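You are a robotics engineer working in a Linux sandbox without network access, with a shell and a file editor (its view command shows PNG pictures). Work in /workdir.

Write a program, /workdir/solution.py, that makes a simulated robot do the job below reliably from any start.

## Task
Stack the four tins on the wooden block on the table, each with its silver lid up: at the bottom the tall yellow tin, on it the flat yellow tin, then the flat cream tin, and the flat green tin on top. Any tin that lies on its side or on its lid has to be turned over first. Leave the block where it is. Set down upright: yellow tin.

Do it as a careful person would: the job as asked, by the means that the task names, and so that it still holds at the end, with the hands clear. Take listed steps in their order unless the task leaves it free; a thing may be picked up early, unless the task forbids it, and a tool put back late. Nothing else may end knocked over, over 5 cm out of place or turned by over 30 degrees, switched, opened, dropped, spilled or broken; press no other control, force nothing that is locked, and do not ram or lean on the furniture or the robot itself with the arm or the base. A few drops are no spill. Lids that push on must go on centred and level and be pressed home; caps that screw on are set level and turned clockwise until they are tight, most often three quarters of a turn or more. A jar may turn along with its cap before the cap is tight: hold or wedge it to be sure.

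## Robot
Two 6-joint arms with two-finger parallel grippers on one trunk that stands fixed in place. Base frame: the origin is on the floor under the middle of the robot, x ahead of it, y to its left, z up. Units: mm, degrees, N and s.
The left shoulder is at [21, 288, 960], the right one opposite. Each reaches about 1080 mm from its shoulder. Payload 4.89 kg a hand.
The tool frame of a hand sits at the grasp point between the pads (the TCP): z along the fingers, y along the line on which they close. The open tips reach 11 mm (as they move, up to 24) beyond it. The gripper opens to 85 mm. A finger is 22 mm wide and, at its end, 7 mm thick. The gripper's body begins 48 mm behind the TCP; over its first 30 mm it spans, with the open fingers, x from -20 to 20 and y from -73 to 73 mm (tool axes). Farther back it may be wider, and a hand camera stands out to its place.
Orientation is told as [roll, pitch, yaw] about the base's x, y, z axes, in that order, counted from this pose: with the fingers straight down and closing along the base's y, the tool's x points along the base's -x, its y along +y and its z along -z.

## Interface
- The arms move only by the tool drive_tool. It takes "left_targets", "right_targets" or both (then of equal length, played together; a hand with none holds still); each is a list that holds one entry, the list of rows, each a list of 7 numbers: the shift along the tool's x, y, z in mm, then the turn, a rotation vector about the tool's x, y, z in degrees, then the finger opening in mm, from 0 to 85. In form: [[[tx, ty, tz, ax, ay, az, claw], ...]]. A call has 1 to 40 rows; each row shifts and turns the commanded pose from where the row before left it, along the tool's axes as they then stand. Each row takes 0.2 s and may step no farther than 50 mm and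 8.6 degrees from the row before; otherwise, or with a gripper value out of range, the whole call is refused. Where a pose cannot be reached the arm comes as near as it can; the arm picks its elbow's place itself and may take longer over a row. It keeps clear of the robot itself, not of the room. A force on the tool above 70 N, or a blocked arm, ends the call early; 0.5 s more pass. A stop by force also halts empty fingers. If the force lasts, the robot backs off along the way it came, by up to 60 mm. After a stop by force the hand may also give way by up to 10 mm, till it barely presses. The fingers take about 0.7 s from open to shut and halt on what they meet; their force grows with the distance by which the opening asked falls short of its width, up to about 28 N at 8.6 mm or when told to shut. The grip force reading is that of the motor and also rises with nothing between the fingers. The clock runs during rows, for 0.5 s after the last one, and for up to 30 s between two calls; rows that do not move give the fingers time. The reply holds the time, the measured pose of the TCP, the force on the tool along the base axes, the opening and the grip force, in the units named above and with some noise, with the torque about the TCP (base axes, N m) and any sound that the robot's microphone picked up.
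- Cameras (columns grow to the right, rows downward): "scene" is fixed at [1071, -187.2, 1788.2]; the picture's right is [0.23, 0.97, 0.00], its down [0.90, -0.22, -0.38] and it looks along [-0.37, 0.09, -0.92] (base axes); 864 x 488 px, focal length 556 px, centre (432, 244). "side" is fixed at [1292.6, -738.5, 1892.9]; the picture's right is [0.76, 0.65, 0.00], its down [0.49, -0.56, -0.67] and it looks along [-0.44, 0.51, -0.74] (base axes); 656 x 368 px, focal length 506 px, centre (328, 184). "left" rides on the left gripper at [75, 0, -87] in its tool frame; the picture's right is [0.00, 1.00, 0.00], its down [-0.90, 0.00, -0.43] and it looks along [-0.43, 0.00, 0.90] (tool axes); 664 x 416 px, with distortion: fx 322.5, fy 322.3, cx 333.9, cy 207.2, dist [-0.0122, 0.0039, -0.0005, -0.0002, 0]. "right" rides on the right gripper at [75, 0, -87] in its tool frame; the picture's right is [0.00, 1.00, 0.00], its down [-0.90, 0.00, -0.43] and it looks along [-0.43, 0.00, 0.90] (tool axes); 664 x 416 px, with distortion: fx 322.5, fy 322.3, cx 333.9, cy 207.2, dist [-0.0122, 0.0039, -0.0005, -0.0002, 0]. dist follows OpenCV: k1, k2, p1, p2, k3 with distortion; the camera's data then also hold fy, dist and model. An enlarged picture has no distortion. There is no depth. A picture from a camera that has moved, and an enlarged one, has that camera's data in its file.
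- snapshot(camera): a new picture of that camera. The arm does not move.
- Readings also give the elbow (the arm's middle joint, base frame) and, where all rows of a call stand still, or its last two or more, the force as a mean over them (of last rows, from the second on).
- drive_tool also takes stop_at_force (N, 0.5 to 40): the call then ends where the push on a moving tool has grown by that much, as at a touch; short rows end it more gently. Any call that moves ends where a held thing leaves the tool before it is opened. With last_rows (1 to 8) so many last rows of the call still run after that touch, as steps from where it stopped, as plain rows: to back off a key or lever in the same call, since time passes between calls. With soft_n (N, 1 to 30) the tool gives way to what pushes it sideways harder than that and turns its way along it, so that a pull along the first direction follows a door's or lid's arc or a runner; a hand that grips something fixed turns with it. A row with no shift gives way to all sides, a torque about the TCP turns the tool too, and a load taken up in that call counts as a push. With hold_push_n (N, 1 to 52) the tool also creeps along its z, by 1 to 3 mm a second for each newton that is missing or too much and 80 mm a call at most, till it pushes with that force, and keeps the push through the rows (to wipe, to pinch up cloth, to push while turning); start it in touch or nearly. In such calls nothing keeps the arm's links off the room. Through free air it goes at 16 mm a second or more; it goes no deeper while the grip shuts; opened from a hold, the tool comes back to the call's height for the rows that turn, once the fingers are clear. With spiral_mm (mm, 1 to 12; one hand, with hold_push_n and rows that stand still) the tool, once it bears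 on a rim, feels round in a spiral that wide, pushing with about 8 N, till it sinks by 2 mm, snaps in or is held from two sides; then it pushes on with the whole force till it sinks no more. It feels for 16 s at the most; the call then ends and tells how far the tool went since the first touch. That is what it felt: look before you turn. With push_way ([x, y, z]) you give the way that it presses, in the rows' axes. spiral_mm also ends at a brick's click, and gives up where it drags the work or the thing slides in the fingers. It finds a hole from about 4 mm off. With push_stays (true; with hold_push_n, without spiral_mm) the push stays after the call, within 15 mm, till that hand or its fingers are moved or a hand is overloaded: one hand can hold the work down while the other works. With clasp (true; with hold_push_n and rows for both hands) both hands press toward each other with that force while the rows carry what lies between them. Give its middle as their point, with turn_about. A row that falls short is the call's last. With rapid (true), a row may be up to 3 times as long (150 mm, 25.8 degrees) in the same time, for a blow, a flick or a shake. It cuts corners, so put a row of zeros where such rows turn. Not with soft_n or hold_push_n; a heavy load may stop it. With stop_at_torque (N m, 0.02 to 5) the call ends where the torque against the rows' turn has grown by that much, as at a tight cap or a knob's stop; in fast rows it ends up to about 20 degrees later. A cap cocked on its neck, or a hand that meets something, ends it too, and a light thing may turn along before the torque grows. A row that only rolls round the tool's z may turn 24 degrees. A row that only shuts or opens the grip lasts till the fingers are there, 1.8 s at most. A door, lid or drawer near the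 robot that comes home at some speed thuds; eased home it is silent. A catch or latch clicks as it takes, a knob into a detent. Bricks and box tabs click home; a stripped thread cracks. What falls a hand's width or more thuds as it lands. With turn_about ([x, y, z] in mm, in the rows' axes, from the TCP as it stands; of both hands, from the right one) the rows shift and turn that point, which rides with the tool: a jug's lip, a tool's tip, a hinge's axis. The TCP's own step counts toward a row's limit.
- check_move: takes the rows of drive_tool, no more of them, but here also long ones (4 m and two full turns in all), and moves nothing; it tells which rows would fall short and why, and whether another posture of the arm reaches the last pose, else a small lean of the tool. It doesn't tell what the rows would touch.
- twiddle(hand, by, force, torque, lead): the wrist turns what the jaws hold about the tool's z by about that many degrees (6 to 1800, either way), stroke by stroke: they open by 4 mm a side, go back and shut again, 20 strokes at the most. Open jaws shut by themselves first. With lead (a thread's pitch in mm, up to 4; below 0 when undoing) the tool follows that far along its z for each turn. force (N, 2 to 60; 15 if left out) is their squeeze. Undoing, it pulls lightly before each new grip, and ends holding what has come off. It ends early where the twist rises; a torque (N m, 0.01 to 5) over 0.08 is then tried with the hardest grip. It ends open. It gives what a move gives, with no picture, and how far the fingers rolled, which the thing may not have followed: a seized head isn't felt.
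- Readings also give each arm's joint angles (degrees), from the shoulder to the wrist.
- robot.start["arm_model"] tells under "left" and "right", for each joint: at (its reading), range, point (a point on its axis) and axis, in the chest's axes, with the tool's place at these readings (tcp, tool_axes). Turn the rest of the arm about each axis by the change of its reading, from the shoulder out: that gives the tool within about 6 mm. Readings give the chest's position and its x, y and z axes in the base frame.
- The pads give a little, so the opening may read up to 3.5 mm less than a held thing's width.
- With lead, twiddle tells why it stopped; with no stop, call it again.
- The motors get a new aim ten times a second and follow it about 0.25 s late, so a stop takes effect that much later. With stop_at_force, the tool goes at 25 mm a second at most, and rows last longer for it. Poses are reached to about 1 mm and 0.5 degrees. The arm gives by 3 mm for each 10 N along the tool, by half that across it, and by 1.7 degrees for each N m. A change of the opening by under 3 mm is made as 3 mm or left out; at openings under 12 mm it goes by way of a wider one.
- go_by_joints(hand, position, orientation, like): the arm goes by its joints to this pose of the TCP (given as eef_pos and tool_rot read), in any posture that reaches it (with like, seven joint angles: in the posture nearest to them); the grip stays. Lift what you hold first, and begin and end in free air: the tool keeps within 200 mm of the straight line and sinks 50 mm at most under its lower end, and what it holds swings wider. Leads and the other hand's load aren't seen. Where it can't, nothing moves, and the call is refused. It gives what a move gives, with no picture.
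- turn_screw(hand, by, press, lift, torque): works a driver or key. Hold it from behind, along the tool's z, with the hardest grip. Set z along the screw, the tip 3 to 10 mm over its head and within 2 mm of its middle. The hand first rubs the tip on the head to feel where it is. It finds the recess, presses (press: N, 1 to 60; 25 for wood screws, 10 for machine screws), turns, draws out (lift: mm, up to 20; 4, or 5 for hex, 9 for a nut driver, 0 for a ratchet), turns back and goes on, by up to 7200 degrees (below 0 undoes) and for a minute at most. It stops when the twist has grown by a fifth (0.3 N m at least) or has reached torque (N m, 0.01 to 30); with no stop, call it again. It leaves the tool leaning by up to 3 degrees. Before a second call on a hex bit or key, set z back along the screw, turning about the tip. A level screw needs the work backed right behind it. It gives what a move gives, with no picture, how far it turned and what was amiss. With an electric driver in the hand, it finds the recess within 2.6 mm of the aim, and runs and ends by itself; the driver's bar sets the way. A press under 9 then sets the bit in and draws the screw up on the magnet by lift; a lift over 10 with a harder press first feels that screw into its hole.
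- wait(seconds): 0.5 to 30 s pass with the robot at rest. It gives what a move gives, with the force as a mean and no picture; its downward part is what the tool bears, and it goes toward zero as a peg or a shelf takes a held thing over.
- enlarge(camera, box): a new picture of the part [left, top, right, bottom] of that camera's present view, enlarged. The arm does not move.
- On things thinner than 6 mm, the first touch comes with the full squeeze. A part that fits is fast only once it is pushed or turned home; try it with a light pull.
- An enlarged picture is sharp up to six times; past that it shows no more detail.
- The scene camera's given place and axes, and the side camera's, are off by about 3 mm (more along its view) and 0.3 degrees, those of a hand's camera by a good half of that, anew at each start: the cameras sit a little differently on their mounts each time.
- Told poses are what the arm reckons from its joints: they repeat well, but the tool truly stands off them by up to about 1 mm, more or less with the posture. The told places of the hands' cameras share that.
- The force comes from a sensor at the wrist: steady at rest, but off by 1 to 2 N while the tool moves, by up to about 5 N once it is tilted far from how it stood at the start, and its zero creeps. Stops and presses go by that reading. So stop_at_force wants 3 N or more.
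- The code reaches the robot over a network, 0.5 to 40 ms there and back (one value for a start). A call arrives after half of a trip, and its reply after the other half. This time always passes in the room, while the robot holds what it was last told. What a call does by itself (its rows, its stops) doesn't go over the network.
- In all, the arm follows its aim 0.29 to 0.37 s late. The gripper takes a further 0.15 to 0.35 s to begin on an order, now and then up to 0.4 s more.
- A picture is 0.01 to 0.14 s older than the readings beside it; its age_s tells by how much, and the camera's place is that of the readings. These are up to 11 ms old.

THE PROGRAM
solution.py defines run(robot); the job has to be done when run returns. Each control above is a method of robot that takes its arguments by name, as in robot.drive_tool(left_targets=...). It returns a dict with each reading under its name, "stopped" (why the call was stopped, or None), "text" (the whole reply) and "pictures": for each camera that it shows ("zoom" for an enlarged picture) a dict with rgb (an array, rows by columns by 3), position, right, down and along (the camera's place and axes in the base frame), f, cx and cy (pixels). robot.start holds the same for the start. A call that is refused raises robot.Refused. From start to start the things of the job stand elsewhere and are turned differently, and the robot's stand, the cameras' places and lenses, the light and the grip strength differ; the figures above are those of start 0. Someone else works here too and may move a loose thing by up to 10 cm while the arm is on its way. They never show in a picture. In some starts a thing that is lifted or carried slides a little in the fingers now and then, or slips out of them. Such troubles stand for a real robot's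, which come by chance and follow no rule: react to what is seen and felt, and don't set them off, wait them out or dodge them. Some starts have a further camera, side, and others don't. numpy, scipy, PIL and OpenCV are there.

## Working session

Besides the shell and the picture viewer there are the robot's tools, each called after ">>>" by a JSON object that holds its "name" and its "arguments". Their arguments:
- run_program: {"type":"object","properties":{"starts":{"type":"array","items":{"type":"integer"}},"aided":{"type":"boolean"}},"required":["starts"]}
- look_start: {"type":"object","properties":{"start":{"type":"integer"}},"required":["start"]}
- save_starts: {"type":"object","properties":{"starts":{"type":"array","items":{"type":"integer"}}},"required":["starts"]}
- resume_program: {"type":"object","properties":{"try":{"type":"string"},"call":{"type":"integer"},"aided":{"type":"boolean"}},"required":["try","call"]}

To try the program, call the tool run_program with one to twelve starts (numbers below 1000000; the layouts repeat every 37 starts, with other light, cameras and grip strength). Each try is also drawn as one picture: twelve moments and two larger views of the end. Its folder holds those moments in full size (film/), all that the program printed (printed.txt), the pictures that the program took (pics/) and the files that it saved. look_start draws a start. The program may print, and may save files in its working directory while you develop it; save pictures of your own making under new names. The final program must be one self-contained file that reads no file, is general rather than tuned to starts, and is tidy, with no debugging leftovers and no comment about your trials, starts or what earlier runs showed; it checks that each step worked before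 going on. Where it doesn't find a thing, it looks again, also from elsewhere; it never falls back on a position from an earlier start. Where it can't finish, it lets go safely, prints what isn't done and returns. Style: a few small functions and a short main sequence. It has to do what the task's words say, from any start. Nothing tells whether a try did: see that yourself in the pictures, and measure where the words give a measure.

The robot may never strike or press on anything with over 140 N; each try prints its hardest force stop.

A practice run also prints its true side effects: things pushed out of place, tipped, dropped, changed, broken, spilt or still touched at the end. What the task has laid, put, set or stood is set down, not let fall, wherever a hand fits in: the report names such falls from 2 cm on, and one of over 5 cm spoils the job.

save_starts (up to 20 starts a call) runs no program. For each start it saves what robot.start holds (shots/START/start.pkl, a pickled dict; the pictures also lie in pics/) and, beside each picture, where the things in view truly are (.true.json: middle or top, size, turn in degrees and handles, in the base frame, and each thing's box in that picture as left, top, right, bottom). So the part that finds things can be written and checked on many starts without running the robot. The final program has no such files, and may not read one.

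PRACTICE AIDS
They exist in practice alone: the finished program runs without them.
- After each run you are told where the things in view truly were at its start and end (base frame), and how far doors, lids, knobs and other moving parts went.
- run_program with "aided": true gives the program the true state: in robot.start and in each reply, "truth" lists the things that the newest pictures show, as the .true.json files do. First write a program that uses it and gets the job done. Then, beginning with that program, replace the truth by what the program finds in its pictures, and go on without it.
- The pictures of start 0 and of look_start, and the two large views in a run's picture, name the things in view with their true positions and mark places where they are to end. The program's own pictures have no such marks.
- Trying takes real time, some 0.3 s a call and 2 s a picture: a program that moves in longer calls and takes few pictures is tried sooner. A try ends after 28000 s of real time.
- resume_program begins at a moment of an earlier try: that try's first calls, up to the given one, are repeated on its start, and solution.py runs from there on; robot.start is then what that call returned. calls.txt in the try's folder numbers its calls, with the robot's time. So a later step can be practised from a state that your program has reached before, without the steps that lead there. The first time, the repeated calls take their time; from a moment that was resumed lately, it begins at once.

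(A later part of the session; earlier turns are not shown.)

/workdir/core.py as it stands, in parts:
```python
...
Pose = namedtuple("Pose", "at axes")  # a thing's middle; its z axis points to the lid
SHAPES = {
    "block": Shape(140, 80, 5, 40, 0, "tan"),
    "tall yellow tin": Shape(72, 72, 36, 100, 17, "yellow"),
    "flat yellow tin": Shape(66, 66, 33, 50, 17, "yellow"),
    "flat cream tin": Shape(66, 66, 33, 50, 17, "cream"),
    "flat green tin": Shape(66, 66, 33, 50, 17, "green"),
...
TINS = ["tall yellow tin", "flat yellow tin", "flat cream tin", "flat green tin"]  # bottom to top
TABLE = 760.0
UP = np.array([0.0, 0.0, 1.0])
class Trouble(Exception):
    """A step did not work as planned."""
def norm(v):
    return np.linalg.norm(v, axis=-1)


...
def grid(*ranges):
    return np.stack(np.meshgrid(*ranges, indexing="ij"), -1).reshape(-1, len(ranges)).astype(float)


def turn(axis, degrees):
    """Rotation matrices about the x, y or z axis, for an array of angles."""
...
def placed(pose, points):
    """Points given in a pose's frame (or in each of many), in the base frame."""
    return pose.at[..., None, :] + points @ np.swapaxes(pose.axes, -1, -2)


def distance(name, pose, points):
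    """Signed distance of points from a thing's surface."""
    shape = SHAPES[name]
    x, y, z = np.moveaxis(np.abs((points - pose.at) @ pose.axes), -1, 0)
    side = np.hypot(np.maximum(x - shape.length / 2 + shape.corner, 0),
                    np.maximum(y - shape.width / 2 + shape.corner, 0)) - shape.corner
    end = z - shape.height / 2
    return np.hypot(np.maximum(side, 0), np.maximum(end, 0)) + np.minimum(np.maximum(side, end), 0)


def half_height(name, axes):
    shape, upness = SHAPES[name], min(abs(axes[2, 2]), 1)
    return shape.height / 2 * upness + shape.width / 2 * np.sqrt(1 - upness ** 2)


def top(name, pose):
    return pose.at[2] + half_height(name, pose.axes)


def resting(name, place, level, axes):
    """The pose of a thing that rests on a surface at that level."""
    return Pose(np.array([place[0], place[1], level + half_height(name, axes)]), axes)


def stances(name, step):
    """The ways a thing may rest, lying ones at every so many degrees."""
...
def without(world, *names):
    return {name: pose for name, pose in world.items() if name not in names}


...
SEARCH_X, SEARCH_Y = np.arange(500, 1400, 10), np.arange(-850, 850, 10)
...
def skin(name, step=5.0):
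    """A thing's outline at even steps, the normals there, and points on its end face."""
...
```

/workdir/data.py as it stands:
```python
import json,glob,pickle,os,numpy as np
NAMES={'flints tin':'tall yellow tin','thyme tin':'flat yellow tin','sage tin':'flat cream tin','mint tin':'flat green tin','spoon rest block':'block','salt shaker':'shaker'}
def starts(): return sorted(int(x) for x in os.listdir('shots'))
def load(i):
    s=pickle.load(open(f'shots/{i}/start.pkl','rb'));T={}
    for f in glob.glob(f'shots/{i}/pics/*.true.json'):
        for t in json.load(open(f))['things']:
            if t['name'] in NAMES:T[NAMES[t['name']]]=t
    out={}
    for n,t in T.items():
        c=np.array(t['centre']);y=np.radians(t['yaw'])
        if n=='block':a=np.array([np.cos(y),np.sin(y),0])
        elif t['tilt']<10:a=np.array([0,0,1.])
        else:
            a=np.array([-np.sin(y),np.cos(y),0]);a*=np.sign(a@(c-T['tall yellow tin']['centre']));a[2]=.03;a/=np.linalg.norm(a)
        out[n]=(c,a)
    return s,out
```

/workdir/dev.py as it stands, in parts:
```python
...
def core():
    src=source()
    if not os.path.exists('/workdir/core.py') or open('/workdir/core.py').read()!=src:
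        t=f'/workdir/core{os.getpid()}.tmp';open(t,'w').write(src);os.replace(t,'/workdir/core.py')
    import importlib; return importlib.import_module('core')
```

View /workdir/v/a.png

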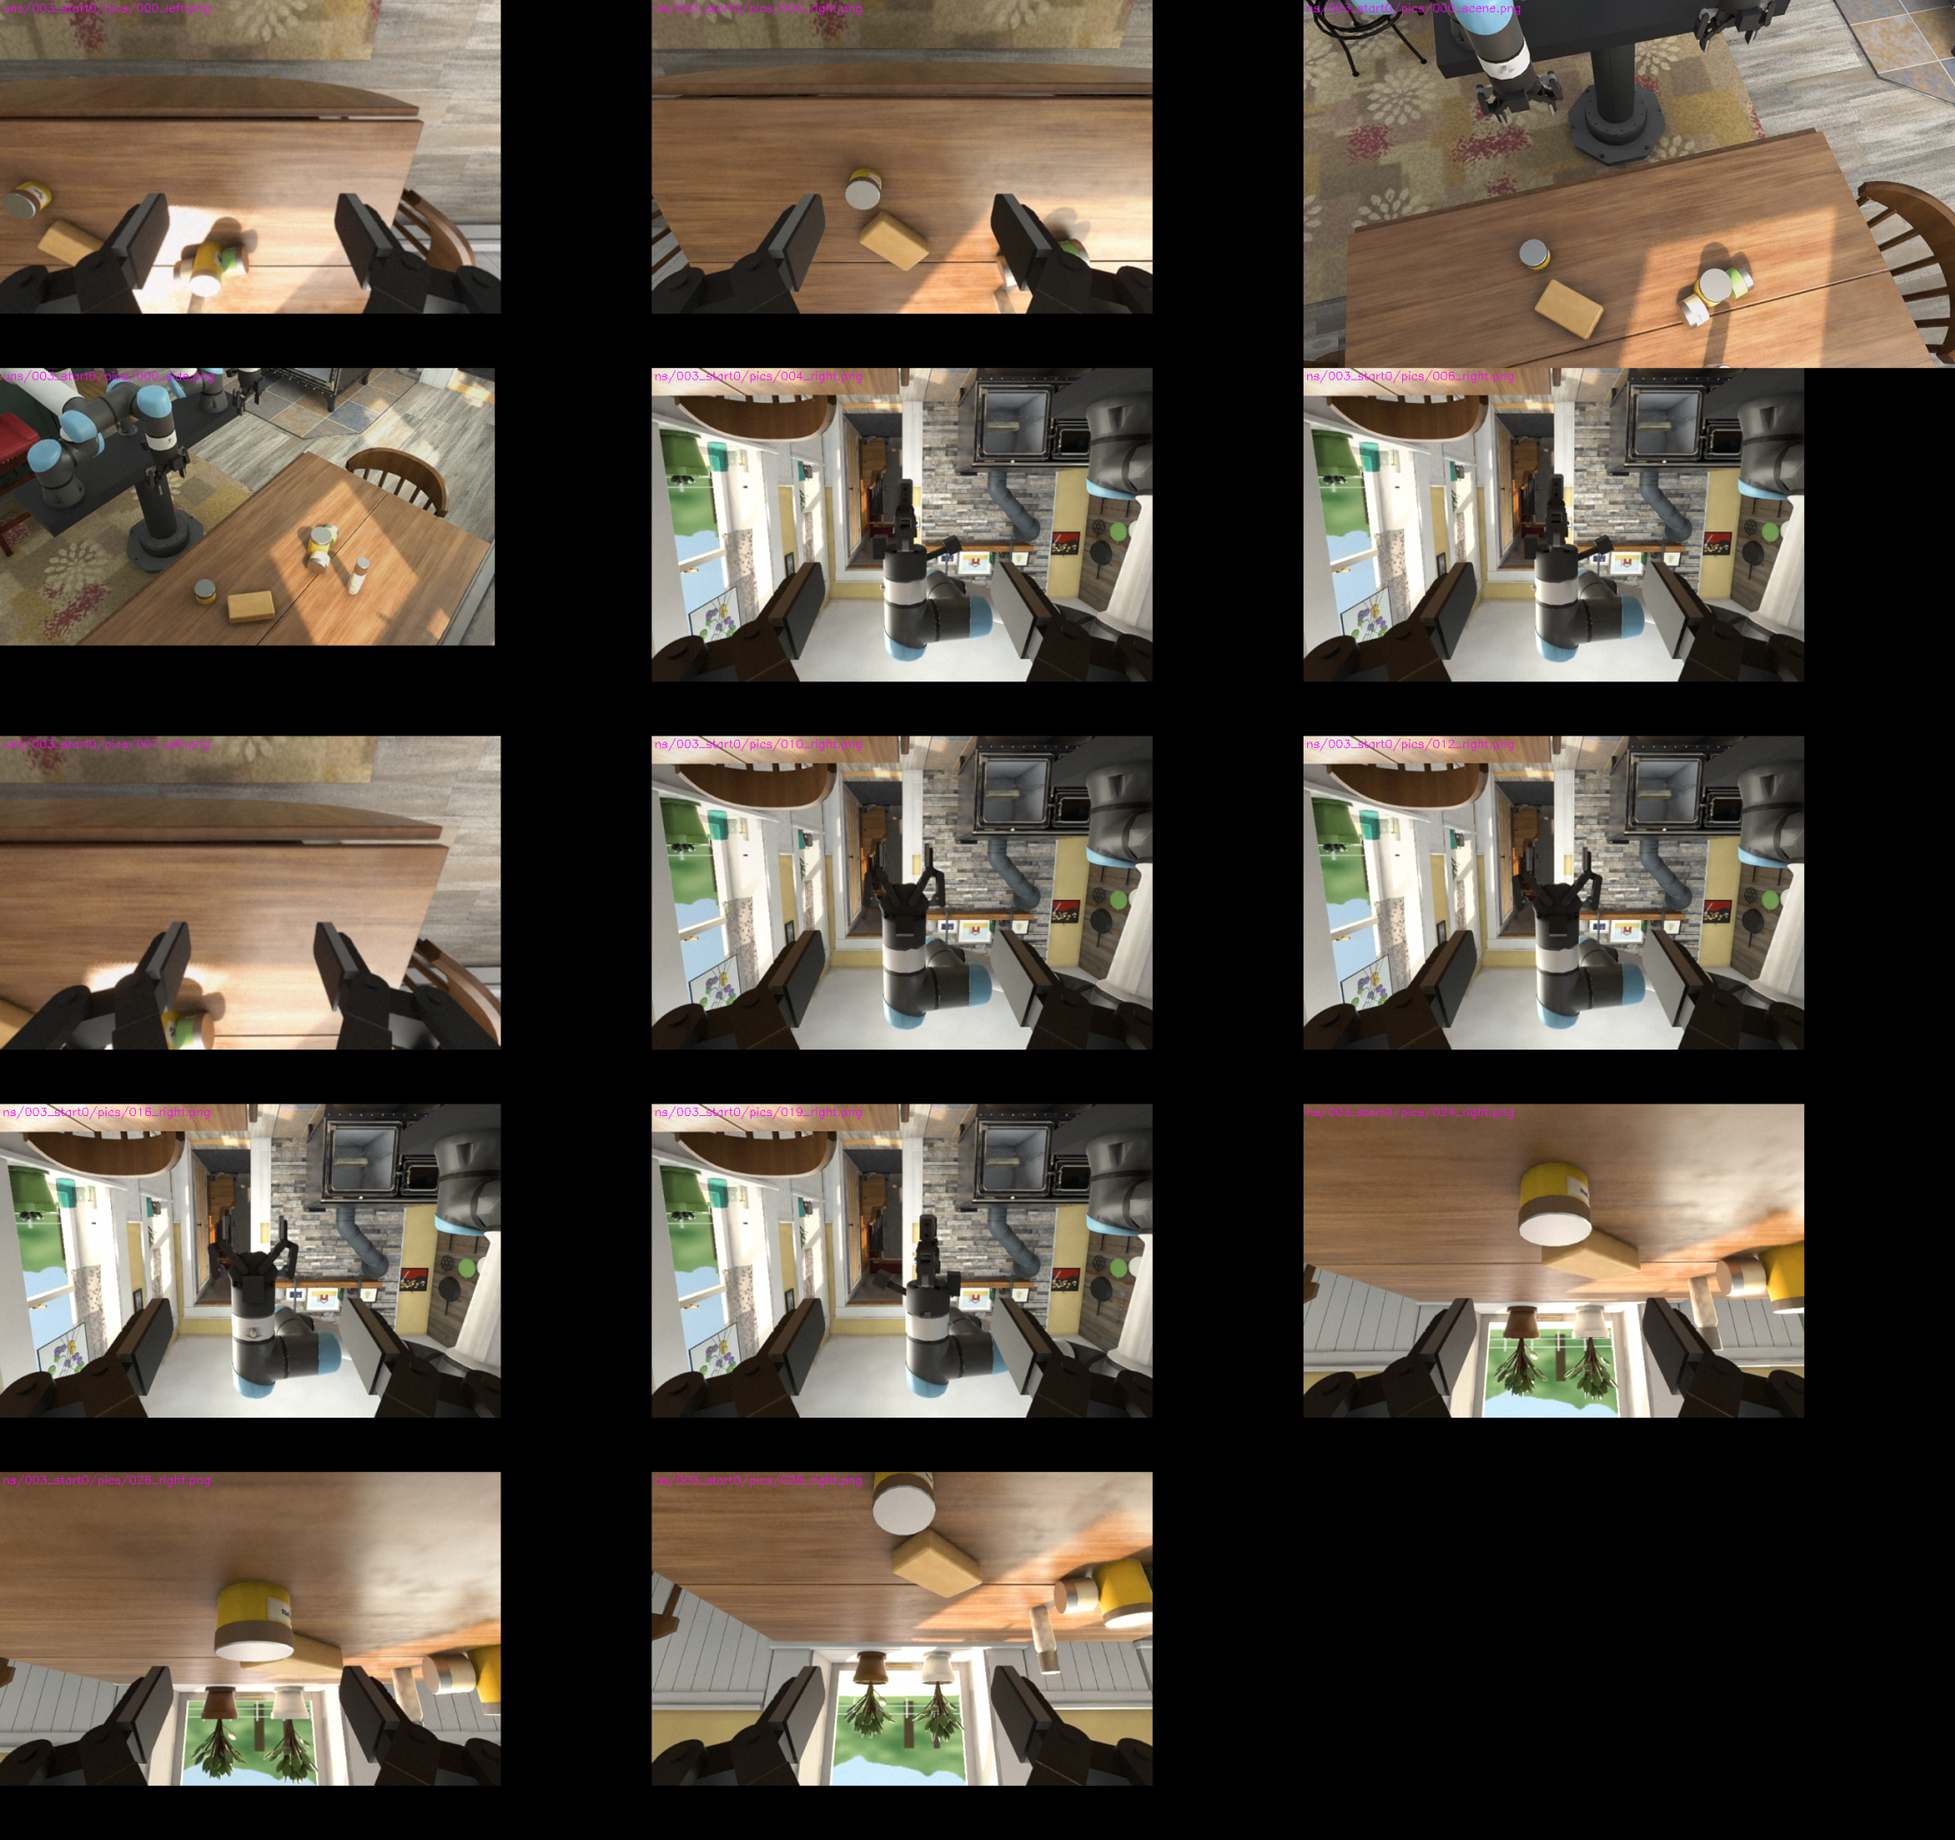

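```bash
cd /workdir && python3 - <<'E'
s=open('src/a_geom.py').read()
s=s.replace('''def distance(name, pose, points):''','''def compose(outer, inner):
    return Pose(placed(outer, inner.at[..., None, :])[..., 0, :], outer.axes @ inner.axes)


def invert(pose):
    return Pose(-pose.at @ pose.axes, pose.axes.T)


def raised(pose, by):
    return Pose(pose.at + by * UP, pose.axes)


def backed(tool, by):
    return Pose(tool.at - by * tool.axes[..., 2], tool.axes)


def distance(name, pose, points):''')
s=s.replace('''def resting(''','''def bottom(name, pose):
    return pose.at[2] - half_height(name, pose.axes)


def resting(''')
open('src/a_geom.py','w').write(s)
E
cat > src/b_arm.py <<'E'
# ---------------------------------------------------------------- the arms

SIDES = {"left": 1, "right": -1}
DOWN = np.diag([-1.0, 1.0, -1.0])
UPPER_ARM, FOREARM, OFFSET, WRIST, TOOL, OPEN = 425, 392, 134, 100, 242, 85
LOWEST = np.array([-100, -70, 14, -40, 32, -170])  # the joints' ranges that plans keep to
HIGHEST = np.array([100, 100, 150, 250, 148, 170])


def links(hand, joints):
    """The tool's pose, and points along the forearm and the wrist."""
    side, (pan, shoulder, elbow, pitch, swing, roll) = SIDES[hand], np.moveaxis(joints, -1, 0)
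    base = turn("z", -side * pan)
    upper, fore, wrist = (base @ turn("y", a) for a in (shoulder, shoulder + elbow, shoulder + elbow - pitch))
    axes = wrist @ turn("x", side * (swing - 90)) @ turn("z", side * roll) @ DOWN
    points = [[60, 420 * side, 960] + UPPER_ARM * upper[..., 2] + FOREARM * share * fore[..., 2]
              for share in np.linspace(0, 1, 7)]
    points += [points[-1] - side * OFFSET * share * base[..., 1] for share in (0.5, 1)]
    points += [points[-1] + WRIST * share * wrist[..., 0] for share in (-0.25, 0.5, 1)]
    return Pose(points[-1] + TOOL * axes[..., 2], axes), np.stack(points, -2)


def joints_for(hand, tool):
    """The joint angles that give a tool pose; out of reach, the elbow is straight."""
    side = SIDES[hand]
    x, y, z = np.moveaxis(tool.at - TOOL * tool.axes[..., 2] - [60, 420 * side, 960], -1, 0)
    reach = np.sqrt(np.maximum(x * x + y * y - OFFSET ** 2, 0))
    pan = np.degrees(np.arctan2(y, x) + side * np.arctan2(OFFSET, reach))
    rest = turn("z", -pan) @ tool.axes @ DOWN
    tilt, roll = np.arctan2(rest[..., 0, 2], rest[..., 2, 2]), np.arctan2(rest[..., 1, 0], rest[..., 1, 1])
    swing = np.pi / 2 - side * np.arcsin(np.clip(rest[..., 1, 2], -1, 1))
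    out, up = reach - WRIST * np.cos(tilt), z + WRIST * np.sin(tilt)
    elbow = np.arccos(np.clip((out ** 2 + up ** 2 - UPPER_ARM ** 2 - FOREARM ** 2) / (2 * UPPER_ARM * FOREARM), -1, 1))
    shoulder = np.arctan2(out, up) - np.arctan2(FOREARM * np.sin(elbow), UPPER_ARM + FOREARM * np.cos(elbow))
    return np.stack([-side * pan, *np.degrees([shoulder, elbow, shoulder + elbow - tilt, swing, side * roll])], -1)


def arm_balls(hand, joints, gap=OPEN, load=()):
    """Balls (x, y, z, radius) that cover the arm, the gripper and points that ride with it."""
    finger = [(x, gap / 2 + 6, z, 7) for x in (-6, 6) for z in (-20, -5, 10)]
    finger += [(0, gap / 2 + 10, -36, 18), (0, gap / 2 + 14, -60, 24), (0, 24, -72, 26), (0, 45, -88, 26)]
    body = [(0, 0, -115, 46), (0, 0, -160, 50), (0, 0, -200, 52), (0, 0, -270, 56),
            (82, 0, -102, 28), (-42, 0, -106, 30)]
    riders = np.array(finger + [(x, -y, z, r) for x, y, z, r in finger] + body + [(*p, 2) for p in load])
    tool, points = links(hand, joints)
    centres = np.concatenate([points, placed(tool, riders[:, :3])], -2)
    radii = np.r_[[58] * points.shape[-2], riders[:, 3]]
    return np.concatenate([centres, np.broadcast_to(radii[:, None], centres[..., :1].shape)], -1)


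def clearance(balls, world):
    """How far balls stay from the things, the table and the chairs at its ends."""
    room = balls[..., 2] - TABLE - 150 * (np.abs(balls[..., 1]) > 500)
    for name, pose in world.items():
        near = norm(balls[..., :3] - pose.at) < 180
        room[near] = np.minimum(room[near], distance(name, pose, balls[near][:, :3]))
    return (room - balls[..., 3]).min(-1)


def path_to(hand, start, end, world, gap, load=()):
    """The lowest clear path of joint angles: the arm swings up, across and down."""
    best, swing = None, np.array([0, 1, 0, 1, 0, 0])
    for first, second in sorted(grid(*[[0, 3, 6, 10, 15, 22, 30]] * 2), key=sum):
        corners = [start, start - first * swing, end - second * swing, end]
        path = np.vstack([np.linspace(a, b, n) for a, b, n in zip(corners, corners[1:], (15, 80, 15))])
        room = clearance(arm_balls(hand, path, gap, load), world)
        spots = links(hand, path)[0].at
        wanted = np.minimum(room[0] + norm(spots - spots[0]) / 8, room[-1] + norm(spots - spots[-1]) / 8)
        lack = (np.minimum(wanted - 2, 35) - room).max()
        if lack <= 0:
            return path
        if best is None or lack < best[0]:
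            best = lack, room.min(), path
    if best[1] < min(room[0], 5) - 2:
        raise Trouble("there is no clear way for the arm")
    return best[2]


E
cat > src/d_plan.py <<'E'
# ---------------------------------------------------------------- planning

STANDOFF = 90  # from this far the hand looks at a tin and goes in
SPINS = Pose(np.zeros(3), turn("z", np.arange(0, 360, 15))[:, None])


def grips(name):
    """Tool poses in a tin's frame: across its diameter, from the lid round to the bottom."""
    angles = np.arange(-180, 180, 15)
    heights = (SHAPES[name].height / 2 - 19) * np.clip(2 * np.cos(np.radians(angles)), -1, 1)
    return Pose(heights[:, None] * UP, turn("y", angles) @ DOWN)


def lift(name, pose, world):
    """How far a tin has to rise to be free of its neighbours."""
    near = [top(other, there) for other, there in world.items() if distance(other, there, pose.at) < 65]
    return 30 + max([0] + [level - bottom(name, pose) for level in near])


def efforts(hand, name, pose, holds, world):
    """For each hold on a tin in this pose: the least effort, and the tool's pose that has it."""
    tools = compose(pose, compose(SPINS, holds))
    stations = [tools, backed(tools, STANDOFF / 2), backed(tools, STANDOFF), raised(tools, lift(name, pose, world))]
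    joints = np.stack([joints_for(hand, station) for station in stations])
    slack = np.minimum(joints - LOWEST, HIGHEST - joints).min((0, -1))
    able = (slack > 0) & (np.ptp(joints[..., 5], axis=0) < 45) & (tools.axes[..., 2, 2] < 0.3)
    room = np.zeros(able.shape)
    room[able] = clearance(arm_balls(hand, joints[:, able]), world).min(0)
    camera_upness = tools.axes[..., 2, :] @ [-0.43, 0, 0.9]
    effort = (np.maximum(1 - slack / 15, 0) ** 2 + 3 * np.maximum(1 - room / 20, 0) ** 2
              + 2 * (1 + tools.axes[..., 2, 2]) ** 2 + 0.5 * (1 + camera_upness) ** 2
              + 4 * tools.axes[..., 2, 1] ** 2 + 0.3 * norm((joints[0, ..., 4:] - [90, 0]) / [50, 200]) ** 2)
    effort = np.where(room > 3, effort, np.inf)
    best = effort.argmin(0), np.arange(effort.shape[1])
    return effort[best], Pose(tools.at[best], tools.axes[best])


def free_poses(name, world, margins):
    """Poses on open parts of the table where a tin can wait."""
    cells = grid(SEARCH_X, SEARCH_Y, [TABLE])
    room = np.min([margins] + [distance(other, pose, cells) for other, pose in world.items()
                               if bottom(other, pose) < TABLE + 50], axis=0)
    poses = []
    for x, y in grid([760, 860], [-240, -80, 80, 240]):
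        score = np.minimum(room, 150) - norm(cells - [x, y, TABLE]) / 2
        if room[score.argmax()] > 90:
            poses += [resting(name, cells[score.argmax()], TABLE, axes) for axes in stances(name, 45)
                      if axes[2, 2] > -0.5]
    return poses


def stops(name, goal, world, margins):
    """Poses where a tin may be set down, the effort still to come from each, and that of each grip."""
    poses = ([] if goal is None else [goal]) + free_poses(name, world, margins)
    table = np.reshape([efforts(hand, name, pose, grips(name), world)[0] for pose in poses for hand in SIDES],
                       (len(poses), len(SIDES), len(grips(name).at)))
    detour = np.array([4.0 + 2 * (pose.axes[2, 2] < 0.5) for pose in poses])
    to_come = detour if goal is None else np.r_[0, np.full(len(poses) - 1, 100.0)]
    for _ in range(3):
        onward = (table + to_come[:, None, None]).min(0, initial=np.inf)
        to_come = np.minimum(to_come, detour + (table + onward).min((1, 2), initial=np.inf))
    return poses, to_come, onward


def in_place(name, support, world):
    pose, under = world[name], world[support]
    return (pose.axes[2, 2] > 0.98 and abs(bottom(name, pose) - top(support, under)) < 10
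            and norm((pose.at - under.at)[:2]) < 12)


def next_move(world):
    """The tin to move and what it goes on (None: out of the way); None when all are stacked."""
    for index, (name, support) in enumerate(zip(TINS, ["block"] + TINS)):
        if name not in world or support not in world:
            raise Trouble(f"the {name if support in world else support} is not to be seen")
        if not in_place(name, support, world):
            perched = [tin for tin in TINS[index + 1:] if tin in world and bottom(tin, world[tin]) > TABLE + 20]
            highest = max(perched + [name], key=lambda tin: bottom(tin, world[tin]))
            return highest, None if perched else support
    return None


def goal_on(name, support, world):
    return support and resting(name, world[support].at, top(support, world[support]), np.eye(3))


E
cat > tp.py <<'E'
import sys,time,dev
C=dev.core()
from core import *
from data import load
np.set_printoptions(precision=1,suppress=True,linewidth=200)
def world_of(T):
    w={}
    for n,(c,a) in T.items():
        y=np.degrees(np.arctan2(a[1],a[0]))
        w[n]=Pose(c,turn('z',y) if n=='block' else np.eye(3) if a[2]>.5 else turn('z',y)@turn('y',90))
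    return w
cells=grid(SEARCH_X,SEARCH_Y,[TABLE]);M=np.maximum(np.min([cells[:,0]-600,1400-cells[:,0],470-cells[:,1],cells[:,1]+590],0),0)
def simulate(w,verbose=True):
    out=[];n=0;worst=0
    while (mv:=next_move(w)) and n<12:
        name,sup=mv;rest=without(w,name);n+=1
        poses,to_come,onward=stops(name,goal_on(name,sup,w),rest,M)
        E=[efforts(h,name,w[name],grips(name),rest) for h in SIDES]
        tot=np.array([e[0] for e in E])+onward
        h,g=np.unravel_index(tot.argmin(),tot.shape);hand=list(SIDES)[h]
        if not np.isfinite(tot.min()): out.append(f'{name} IMPOSSIBLE');break
        G=grips(name);hold=Pose(G.at[g:g+1],G.axes[g:g+1])
        F=[efforts(hand,name,p,hold,rest) for p in poses];k=np.argmin([f[0][0]+t for f,t in zip(F,to_come)])
        t0=Pose(E[h][1].at[g],E[h][1].axes[g]);t1=Pose(F[k][1].at[0],F[k][1].axes[0])
        q0=joints_for(hand,raised(t0,lift(name,w[name],rest)));q1=joints_for(hand,raised(t1,lift(name,poses[k],rest)))
        sh=SHAPES[name];load=placed(invert(Pose(G.at[g],G.axes[g])),np.vstack([skin(name)[0][::3]+z*UP for z in np.linspace(-sh.height/2,sh.height/2,3)]))
        try: P=links(hand,path_to(hand,q0,q1,rest,70,load))[0].at;ps=f'zmax {P[:,2].max():.0f} xmin {P[:,0].min():.0f} xmax {P[:,0].max():.0f}'
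        except Trouble: ps='NOPATH'
        out.append(f'  {name:16s} {hand:5s} e={g*15-180:4d} pick {E[h][0][g]:.1f} {joints_for(hand,t0).round()} place {F[k][0][0]:.1f} {joints_for(hand,t1).round()} {ps}'+('' if k==0 else f' STAGE {poses[k].at} {poses[k].axes[:,2]}'))
        w[name]=poses[k]
    return out
if __name__=='__main__':
  for i in map(int,sys.argv[1:]):
    t=time.time();o=simulate(world_of(load(i)[1]));print(i,'%.0fs'%(time.time()-t));print('\n'.join(o))
E
tail -c 200 src/c_vision.py | cat -A | tail -4; export OMP_NUM_THREADS=1;  python3 tp.py 0 1 2 3 11 12 14 15 17 18
```

```text
    fits = [weigh(views, name, pose, world) for pose in tried]$
    return max(fits, key=lambda fit: fit.evidence * abs(quality(fit)), default=Fit(None, 0, 0))$
$
$
0 2s
  tall yellow tin  right e=  45 pick 1.8 [ 10.  79.  22. 123.  50. 123.] place 0.4 [   6.   53.   72.  164.  114. -153.] zmax 979 xmin 924 xmax 987
  flat yellow tin  right e= -15 pick 0.4 [ -6.  41.  95. 151.  88.  -6.] place 0.1 [ -1.  50.  54. 119.  90.  -1.] zmax 969 xmin 747 xmax 928
flat cream tin IMPOSSIBLE
1 2s
  tall yellow tin  left  e= -30 pick 0.2 [  8.  64.  45. 128. 114.  49.] place 0.1 [ 23.  61.  47. 138.  86.  -6.] zmax 976 xmin 881 xmax 964
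  flat yellow tin  right e= -15 pick 0.4 [  3.  50.  76. 141.  91.   3.] place 0.1 [ 13.  52.  51. 117.  90.  -2.] zmax 998 xmin 830 xmax 881
  flat cream tin   left  e= -45 pick 0.7 [ 17.  72.  38. 115. 135. -97.] place 0.4 [ 22.  53.  56. 154.  85.  -6.] zmax 1132 xmin 847 xmax 919
  flat green tin   left  e= -90 pick 2.3 [ -3.  67.  42. 122.  83.  64.] place 3.1 [ 21.  65.  59. 214.  81.  -0.] zmax 1129 xmin 878 xmax 1017
2 2s
  tall yellow tin  left  e= -30 pick 0.2 [ -2.  51.  71. 137.  64. -58.] place 0.1 [ 19.  66.  38. 134.  92.   4.] zmax 991 xmin 883 xmax 939
  flat yellow tin  right e= -30 pick 0.6 [  2.  59.  67. 156.  91.   2.] place 0.2 [ 17.  60.  43. 132.  91.   2.] zmax 1038 xmin 919 xmax 949
  flat cream tin   left  e= -90 pick 0.1 [ 10.  66.  39. 105.  90. -49.] place 3.1 [ 20.  73.  50. 213.  95.   0.] zmax 1082 xmin 836 xmax 984
  flat green tin   left  e=  60 pick 0.5 [ -7.  51.  78. 142.  63. -64.] place 0.9 [  27.   64.   38.  153.  125. -156.] zmax 1192 xmin 862 xmax 947
3 2s
  tall yellow tin  right e= -30 pick 0.1 [ 32.  63.  49. 142.  91.   2.] place 0.1 [ 16.  62.  46. 138.  90.   1.] zmax 976 xmin 791 xmax 942
  flat yellow tin  right e= -30 pick 0.6 [  1.  56.  73. 159.  91.   1.] place 0.2 [ 16.  59.  44. 133.  90.   1.] zmax 1038 xmin 920 xmax 942
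  flat cream tin   left  e= -90 pick 0.2 [  5.  57.  56. 113.  90.  26.] place 3.3 [ 25.  79.  36. 205. 115.   0.] zmax 1086 xmin 846 xmax 993
  flat green tin   left  e= -45 pick 0.6 [  19.   48.  102.  189.  116. -151.] place 0.4 [ 20.  57.  42. 144.  94.   4.] zmax 1246 xmin 734 xmax 942
11 2s
  tall yellow tin  left  e=   0 pick 0.0 [  4.  37.  87. 124.  90.   4.] place 0.0 [ 23.  50.  57. 107.  90.  -7.] zmax 947 xmin 727 xmax 747
  flat yellow tin  right e=   0 pick 0.3 [ 13.  34. 101. 135.  90.  -2.] place 0.0 [ 21.  46.  56. 102.  90.   6.] zmax 1077 xmin 624 xmax 747
  flat cream tin   left  e= -45 pick 0.6 [  16.   43.  118.  199.  116. -151.] place 0.4 [ 20.  34.  92. 171.  83.  -7.] zmax 1149 xmin 658 xmax 747
  flat green tin   left  e= -75 pick 0.3 [  0.  53.  63. 102.  84.  23.] place 1.8 [ 19.  40.  98. 213.  80.  -3.] zmax 1194 xmin 714 xmax 835
12 3s
  tall yellow tin  left  e= -15 pick 0.0 [  3.  58.  53. 126.  91.   3.] place 0.0 [ 13.  45.  71. 131.  90.  -2.] zmax 978 xmin 799 xmax 935
  flat yellow tin  right e= -15 pick 0.4 [  6.  56.  65. 136.  91.   5.] place 0.1 [ 26.  58.  38. 112.  89.  -4.] zmax 1038 xmin 796 xmax 892
  flat cream tin   left  e= -90 pick 0.5 [   5.   59.   52.  111.   90. -162.] place 3.3 [ 24.  61.  77. 228. 129.   0.] zmax 1330 xmin 766 xmax 918
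  flat green tin   left  e=-105 pick 0.3 [  4.  74.  27. 115.  95.  18.] place 0.3 [  2.  40.  95. 145. 101.  46.] zmax 852 xmin 743 xmax 999 STAGE [750. 310. 793.] [0.7 0.7 0. ]
  flat green tin   left  e= -45 pick 0.5 [-11.  59.  53.  73.  66.  26.] place 0.4 [ 13.  32.  87. 164.  89.  -1.] zmax 1260 xmin 705 xmax 819
14 3s
  tall yellow tin  left  e= -30 pick 0.2 [ -2.  63.  48. 132.  69. -43.] place 0.1 [ 24.  66.  37. 133.  87.  -5.] zmax 976 xmin 894 xmax 987
  flat yellow tin  right e= -15 pick 0.4 [  5.  41.  95. 151.  91.   5.] place 0.1 [ 11.  52.  50. 117.  89.  -3.] zmax 1140 xmin 752 xmax 894
  flat cream tin   left  e= 120 pick 0.6 [  3.  73.  36. 132.  71. 143.] place 0.5 [  12.   43.   96.  156.  115. -126.] zmax 904 xmin 743 xmax 1010 STAGE [750. 240. 793.] [0.7 0.7 0. ]
  flat cream tin   left  e= -45 pick 0.5 [-6. 59. 53. 75. 63. 30.] place 0.4 [ 24.  57.  48. 151.  85.  -5.] zmax 1136 xmin 754 xmax 894
  flat green tin   left  e=  60 pick 0.4 [ -5.  58.  66. 144.  67. -46.] place 0.9 [ 16.  58.  49. 158.  53. 154.] zmax 1137 xmin 876 xmax 950
15 3s
  tall yellow tin  left  e= -30 pick 0.2 [ -5.  64.  44. 121.  63. -62.] place 0.1 [ 22.  48.  73. 151.  86.  -7.] zmax 976 xmin 791 xmax 982
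  flat yellow tin  right e= -15 pick 0.4 [  0.  65.  45. 126.  90.   0.] place 0.1 [ 18.  43.  67. 125.  91.   3.] zmax 1029 xmin 773 xmax 972
  flat cream tin   left  e= 120 pick 1.8 [ -2.  80.  17. 105.  61. 106.] place 0.5 [  12.   44.   94.  155.  115. -127.] zmax 881 xmin 748 xmax 1004 STAGE [760. 240. 793.] [0.7 0.7 0. ]
  flat cream tin   left  e= -45 pick 0.5 [-6. 61. 50. 73. 63. 30.] place 0.4 [ 22.  41.  80. 165.  84.  -6.] zmax 1165 xmin 741 xmax 798
  flat green tin   left  e= -60 pick 0.5 [-11.  69.  37. 110.  60.  97.] place 0.9 [ 21.  40.  84. 184.  82.  -4.] zmax 1123 xmin 781 xmax 979
17 2s
  tall yellow tin  left  e= -45 pick 0.4 [  4.  54.  79. 176. 103.  14.] place 0.4 [ 18.  72.  34. 151.  92.   2.] zmax 952 xmin 917 xmax 996
  flat yellow tin  right e= -45 pick 0.8 [  2.  62.  71. 178.  92.   2.] place 0.5 [ 16.  67.  37. 149.  91.   1.] zmax 1041 xmin 958 xmax 996
  flat cream tin   left  e= -90 pick 2.3 [ -5.  70.  33. 108.  76.  22.] place 3.1 [ 18.  81.  32. 203.  93.   0.] zmax 1087 xmin 977 xmax 1064
  flat green tin   left  e= -45 pick 0.6 [  10.   55.   85.  179.  114. -153.] place 0.7 [ 15.  65.  26. 135.  79. -11.] zmax 1193 xmin 859 xmax 996
18 3s
  tall yellow tin  right e= -45 pick 1.2 [ 30.  82.  19. 145. 101.  11.] place 0.4 [  8.  53.  74. 172.  96.   6.] zmax 979 xmin 912 xmax 963
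  flat yellow tin  right e= -15 pick 0.4 [ -6.  62.  52. 129.  89.  -6.] place 0.1 [  7.  54.  46. 115.  92.   7.] zmax 1036 xmin 902 xmax 961
  flat cream tin   right e= -45 pick 0.7 [  37.   81.   26.  141.  121. -143.] place 0.4 [  8.  45.  72. 162.  96.   6.] zmax 1078 xmin 848 xmax 930
  flat green tin   left  e=-105 pick 0.2 [  7.  71.  33. 119.  90.  -2.] place 0.2 [ 36.  68.  40. 122.  88.  -9.] zmax 903 xmin 718 xmax 977 STAGE [ 730. -240.  793.] [ 0.7 -0.7  0. ]
  flat green tin   right e= -45 pick 0.5 [-6. 56. 59. 78. 63. 30.] place 0.4 [  8.  42.  69. 156.  96.   6.] zmax 1223 xmin 720 xmax 928
```

```bash
cd /workdir && python3 - <<'E'
s=open('src/b_arm.py').read()
a=s.index('def path_to')
s=s[:a]+'''def slack(joints):
    return np.minimum(joints - LOWEST, HIGHEST - joints).min(-1)


def path_to(hand, start, end, world, gap, load=()):
    """Tool poses along a short, low curve that keeps clear of everything."""
    ends = np.array([joints_for(hand, start), joints_for(hand, end)])
    rooms = clearance(arm_balls(hand, ends, gap, load), world)

    def curve(bends, count):
        t = np.linspace(0, 1, count)[:, None]
        at = start.at + t * t * (3 - 2 * t) * (end.at - start.at)
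        at = at + 3 * t * (1 - t) * ((1 - t) * bends[..., None, :3] + t * bends[..., None, 3:])
        axes = links(hand, ends[0] + t * t * (3 - 2 * t) * (ends[1] - ends[0]))[0].axes
        return at, joints_for(hand, Pose(at, axes))

    def cost(bends):
        at, joints = curve(bends.T, 32)
        wanted = np.minimum(rooms[0] + norm(at - start.at) / 4, rooms[1] + norm(at - end.at) / 4)
        lack = np.minimum(wanted, 35 if len(load) else 60) - clearance(arm_balls(hand, joints, gap, load), world)
        return (norm(np.diff(at, axis=1)).sum(1) + at[..., 2].mean(1)
                + 30 * np.maximum(lack.max(1), 0) + 50 * np.maximum(-slack(joints).min(1), 0))

    bounds = [(-300, 300), (-300, 300), (-50, 400)] * 2
    bends = differential_evolution(cost, bounds, x0=np.zeros(6), popsize=8, maxiter=14, tol=0, seed=0,
                                   polish=False, vectorized=True, updating="deferred").x
    joints = curve(bends, 300)[1]
    room = clearance(arm_balls(hand, joints, gap, load), world).min()
    if room < min(rooms.min() - 3, 8) or slack(joints).min() < min(slack(ends).min(), 0) - 4:
        raise Trouble("there is no clear way for the arm")
    return links(hand, joints)[0]


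'''
s=s.replace('''    """The joint angles that give a tool pose; out of reach, the elbow is straight."""''','''    """The joint angles that give a tool pose, or that stretch the arm toward it."""''')
s=s.replace('''    elbow = np.arccos(np.clip((out ** 2 + up ** 2 - UPPER_ARM ** 2 - FOREARM ** 2) / (2 * UPPER_ARM * FOREARM), -1, 1))
''','''    stretch = (out ** 2 + up ** 2 - UPPER_ARM ** 2 - FOREARM ** 2) / (2 * UPPER_ARM * FOREARM)
    elbow = np.arccos(np.clip(stretch, -1, 0.98))
''')
s=s.replace("LOWEST = np.array([-100, -70, 14, -40, 32, -170])","LOWEST = np.array([-100, -70, 13, -40, 30, -170])").replace("250, 148, 170","250, 150, 170")
open('src/b_arm.py','w').write(s)
s=open('src/d_plan.py').read()
s=s.replace('''    """Tool poses in a tin's frame: across its diameter, from the lid round to the bottom."""
    angles = np.arange(-180, 180, 15)
    heights = (SHAPES[name].height / 2 - 19) * np.clip(2 * np.cos(np.radians(angles)), -1, 1)
    return Pose(heights[:, None] * UP, turn("y", angles) @ DOWN)
''','''    """Tool poses in a tin's frame: across it, from the lid round to the bottom, or by its faces."""
    height, angles = SHAPES[name].height, np.arange(-180, 180, 15)
    levels = (height / 2 - 19) * np.clip(2 * np.cos(np.radians(angles)), -1, 1)
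    by_faces = turn("x", [90, -90] if height < OPEN else [])
    return Pose(np.r_[levels, [0] * len(by_faces)][:, None] * UP, np.vstack([turn("y", angles) @ DOWN, by_faces]))
''')
s=s.replace('''    slack = np.minimum(joints - LOWEST, HIGHEST - joints).min((0, -1))
    able = (slack > 0)''','''    play = slack(joints).min(0)
    able = (play > 0)''').replace("1 - slack / 15","1 - play / 15")
open('src/d_plan.py','w').write(s)
s=open('tp.py').read()
s=s.replace("q0=joints_for(hand,raised(t0,lift(name,w[name],rest)));q1=joints_for(hand,raised(t1,lift(name,poses[k],rest)))","q0=raised(t0,lift(name,w[name],rest));q1=raised(t1,lift(name,poses[k],rest))")
s=s.replace("P=links(hand,path_to(hand,q0,q1,rest,70,load))[0].at;ps=f'zmax {P[:,2].max():.0f}","PP=path_to(hand,q0,q1,rest,70,load);P=PP.at;ps=f'room {clearance(arm_balls(hand,joints_for(hand,PP),70,load),rest).min():.0f} zmax {P[:,2].max():.0f}")
open('tp.py','w').write(s)
E
export OMP_NUM_THREADS=1;  python3 tp.py 0 1 3 11 12 14 17 18
```

```text
0 6s
  tall yellow tin  right e=  45 pick 1.7 [ 10.  79.  22. 123.  50. 123.] place 0.4 [   6.   53.   72.  164.  114. -153.] room 28 zmax 948 xmin 928 xmax 963
  flat yellow tin  right e= -15 pick 0.4 [ -6.  41.  95. 151.  88.  -6.] place 0.1 [ -1.  50.  54. 119.  90.  -1.] room 28 zmax 977 xmin 783 xmax 928
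  flat cream tin   right e= 195 pick 0.6 [ 15.  77.  38. 160.  91.   1.] place 0.2 [ 16.  50.  70. 120.  90.  61.] room 29 zmax 843 xmin 760 xmax 1001 STAGE [760. -80. 793.] [-0.7 -0.7  0. ]
  flat cream tin   right e= -45 pick 0.6 [  8.  49. 100. 188.  65. 152.] place 0.4 [ -1.  42.  78. 165.  89.  -1.] room 28 zmax 1026 xmin 756 xmax 928
  flat green tin   left  e= -45 pick 0.7 [  1.  71.  43. 130.  47. 112.] place 0.8 [ 16.  51.  99. 195.  91.   1.] room 28 zmax 855 xmin 760 xmax 958 STAGE [760.  80. 785.] [0. 0. 1.]
  flat green tin   right e= -15 pick 0.4 [ 26.  56.  65. 135.  89.  -4.] place 0.1 [ -1.  48.  43. 106.  90.  -1.] room 28 zmax 1070 xmin 760 xmax 928
1 4s
  tall yellow tin  left  e= -30 pick 0.2 [  8.  64.  45. 128. 114.  49.] place 0.1 [ 23.  61.  47. 138.  86.  -6.] room 28 zmax 945 xmin 881 xmax 964
  flat yellow tin  right e= -15 pick 0.4 [  3.  50.  76. 141.  91.   3.] place 0.1 [ 13.  52.  51. 117.  90.  -2.] room 28 zmax 979 xmin 852 xmax 896
  flat cream tin   left  e= -45 pick 0.7 [ 17.  72.  38. 115. 135. -97.] place 0.4 [ 22.  53.  56. 154.  85.  -6.] room 28 zmax 1024 xmin 881 xmax 918
  flat green tin   left  e= -90 pick 2.3 [ -3.  67.  42. 122.  83.  64.] place 3.1 [ 21.  65.  59. 214.  81.  -0.] room 28 zmax 1067 xmin 881 xmax 986
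3 4s
  tall yellow tin  right e= -30 pick 0.1 [ 32.  63.  49. 142.  91.   2.] place 0.1 [ 16.  62.  46. 138.  90.   1.] room 28 zmax 950 xmin 798 xmax 942
  flat yellow tin  right e= -30 pick 0.6 [  1.  56.  73. 159.  91.   1.] place 0.2 [ 16.  59.  44. 133.  90.   1.] room 28 zmax 972 xmin 905 xmax 946
  flat cream tin   left  e= -90 pick 0.2 [  5.  57.  56. 113.  90.  26.] place 3.3 [ 25.  79.  36. 205. 115.   0.] room 28 zmax 1021 xmin 861 xmax 942
  flat green tin   left  e= -45 pick 0.6 [  19.   48.  102.  189.  116. -151.] place 0.4 [ 20.  57.  42. 144.  94.   4.] room 28 zmax 1073 xmin 734 xmax 942
11 4s
  tall yellow tin  left  e=   0 pick 0.0 [  4.  37.  87. 124.  90.   4.] place 0.0 [ 23.  50.  57. 107.  90.  -7.] room 28 zmax 947 xmin 706 xmax 747
  flat yellow tin  right e=   0 pick 0.3 [ 13.  34. 101. 135.  90.  -2.] place 0.0 [ 21.  46.  56. 102.  90.   6.] room 28 zmax 971 xmin 630 xmax 747
  flat cream tin   left  e= -45 pick 0.6 [  16.   43.  118.  199.  116. -151.] place 0.4 [ 20.  34.  92. 171.  83.  -7.] room 28 zmax 1023 xmin 658 xmax 747
  flat green tin   left  e= -60 pick 1.2 [-2. 62. 44. 78. 79. 20.] place 0.9 [ 20.  33.  96. 189.  81.  -5.] room 28 zmax 1076 xmin 746 xmax 802
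12 4s
  tall yellow tin  left  e= -15 pick 0.0 [  3.  58.  53. 126.  91.   3.] place 0.0 [ 13.  45.  71. 131.  90.  -2.] room 28 zmax 951 xmin 819 xmax 935
  flat yellow tin  right e= -15 pick 0.4 [  6.  56.  65. 136.  91.   5.] place 0.1 [ 26.  58.  38. 112.  89.  -4.] room 28 zmax 972 xmin 819 xmax 900
  flat cream tin   left  e= -90 pick 0.5 [   5.   59.   52.  111.   90. -162.] place 3.2 [ 24.  61.  77. 228. 129.   0.] room 28 zmax 1019 xmin 795 xmax 877
  flat green tin   left  e= 105 pick 0.6 [   4.   74.   27.  115.   95. -162.] place 5.9 [ 27.  74.  49. 239. 144. 158.] room 9 zmax 1087 xmin 791 xmax 999
14 5s
  tall yellow tin  left  e= -30 pick 0.2 [ -2.  63.  48. 132.  69. -43.] place 0.1 [ 24.  66.  37. 133.  87.  -5.] room 28 zmax 953 xmin 894 xmax 987
  flat yellow tin  right e= -15 pick 0.4 [  5.  41.  95. 151.  91.   5.] place 0.1 [ 11.  52.  50. 117.  89.  -3.] room 28 zmax 972 xmin 751 xmax 894
  flat cream tin   left  e= 120 pick 0.6 [  3.  73.  36. 132.  71. 143.] place 0.5 [  12.   43.   96.  156.  115. -126.] room 29 zmax 855 xmin 746 xmax 1010 STAGE [750. 240. 793.] [0.7 0.7 0. ]
  flat cream tin   left  e= -45 pick 0.5 [-6. 59. 53. 75. 63. 30.] place 0.4 [ 24.  57.  48. 151.  85.  -5.] room 28 zmax 1021 xmin 754 xmax 894
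  flat green tin   left  e=  60 pick 0.4 [ -5.  58.  66. 144.  67. -46.] place 0.9 [ 16.  58.  49. 158.  53. 154.] room 28 zmax 1073 xmin 884 xmax 940
17 4s
  tall yellow tin  left  e= -45 pick 0.4 [  4.  54.  79. 176. 103.  14.] place 0.4 [ 18.  72.  34. 151.  92.   2.] room 28 zmax 952 xmin 917 xmax 999
  flat yellow tin  right e= -45 pick 0.8 [  2.  62.  71. 178.  92.   2.] place 0.5 [ 16.  67.  37. 149.  91.   1.] room 28 zmax 976 xmin 948 xmax 996
  flat cream tin   left  e= -90 pick 2.3 [ -5.  70.  33. 108.  76.  22.] place 3.1 [ 18.  81.  32. 203.  93.   0.] room 28 zmax 1015 xmin 977 xmax 996
  flat green tin   left  e= -45 pick 0.6 [  10.   55.   85.  179.  114. -153.] place 0.6 [ 15.  65.  26. 135.  79. -11.] room 28 zmax 1075 xmin 859 xmax 996
18 5s
  tall yellow tin  right e= -45 pick 1.1 [ 30.  82.  19. 145. 101.  11.] place 0.4 [  8.  53.  74. 172.  96.   6.] room 28 zmax 952 xmin 916 xmax 936
  flat yellow tin  right e= -15 pick 0.4 [ -6.  62.  52. 129.  89.  -6.] place 0.1 [  7.  54.  46. 115.  92.   7.] room 28 zmax 975 xmin 928 xmax 961
  flat cream tin   right e= -45 pick 0.7 [  37.   81.   26.  141.  121. -143.] place 0.4 [  8.  45.  72. 162.  96.   6.] room 28 zmax 1018 xmin 838 xmax 940
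  flat green tin   left  e=-105 pick 0.2 [  7.  71.  33. 119.  90.  -2.] place 0.2 [ 36.  68.  40. 122.  88.  -9.] room 29 zmax 847 xmin 728 xmax 977 STAGE [ 730. -240.  793.] [ 0.7 -0.7  0. ]
  flat green tin   right e= -45 pick 0.5 [-6. 56. 59. 78. 63. 30.] place 0.4 [  8.  42.  69. 156.  96.   6.] room 28 zmax 1073 xmin 734 xmax 928
```

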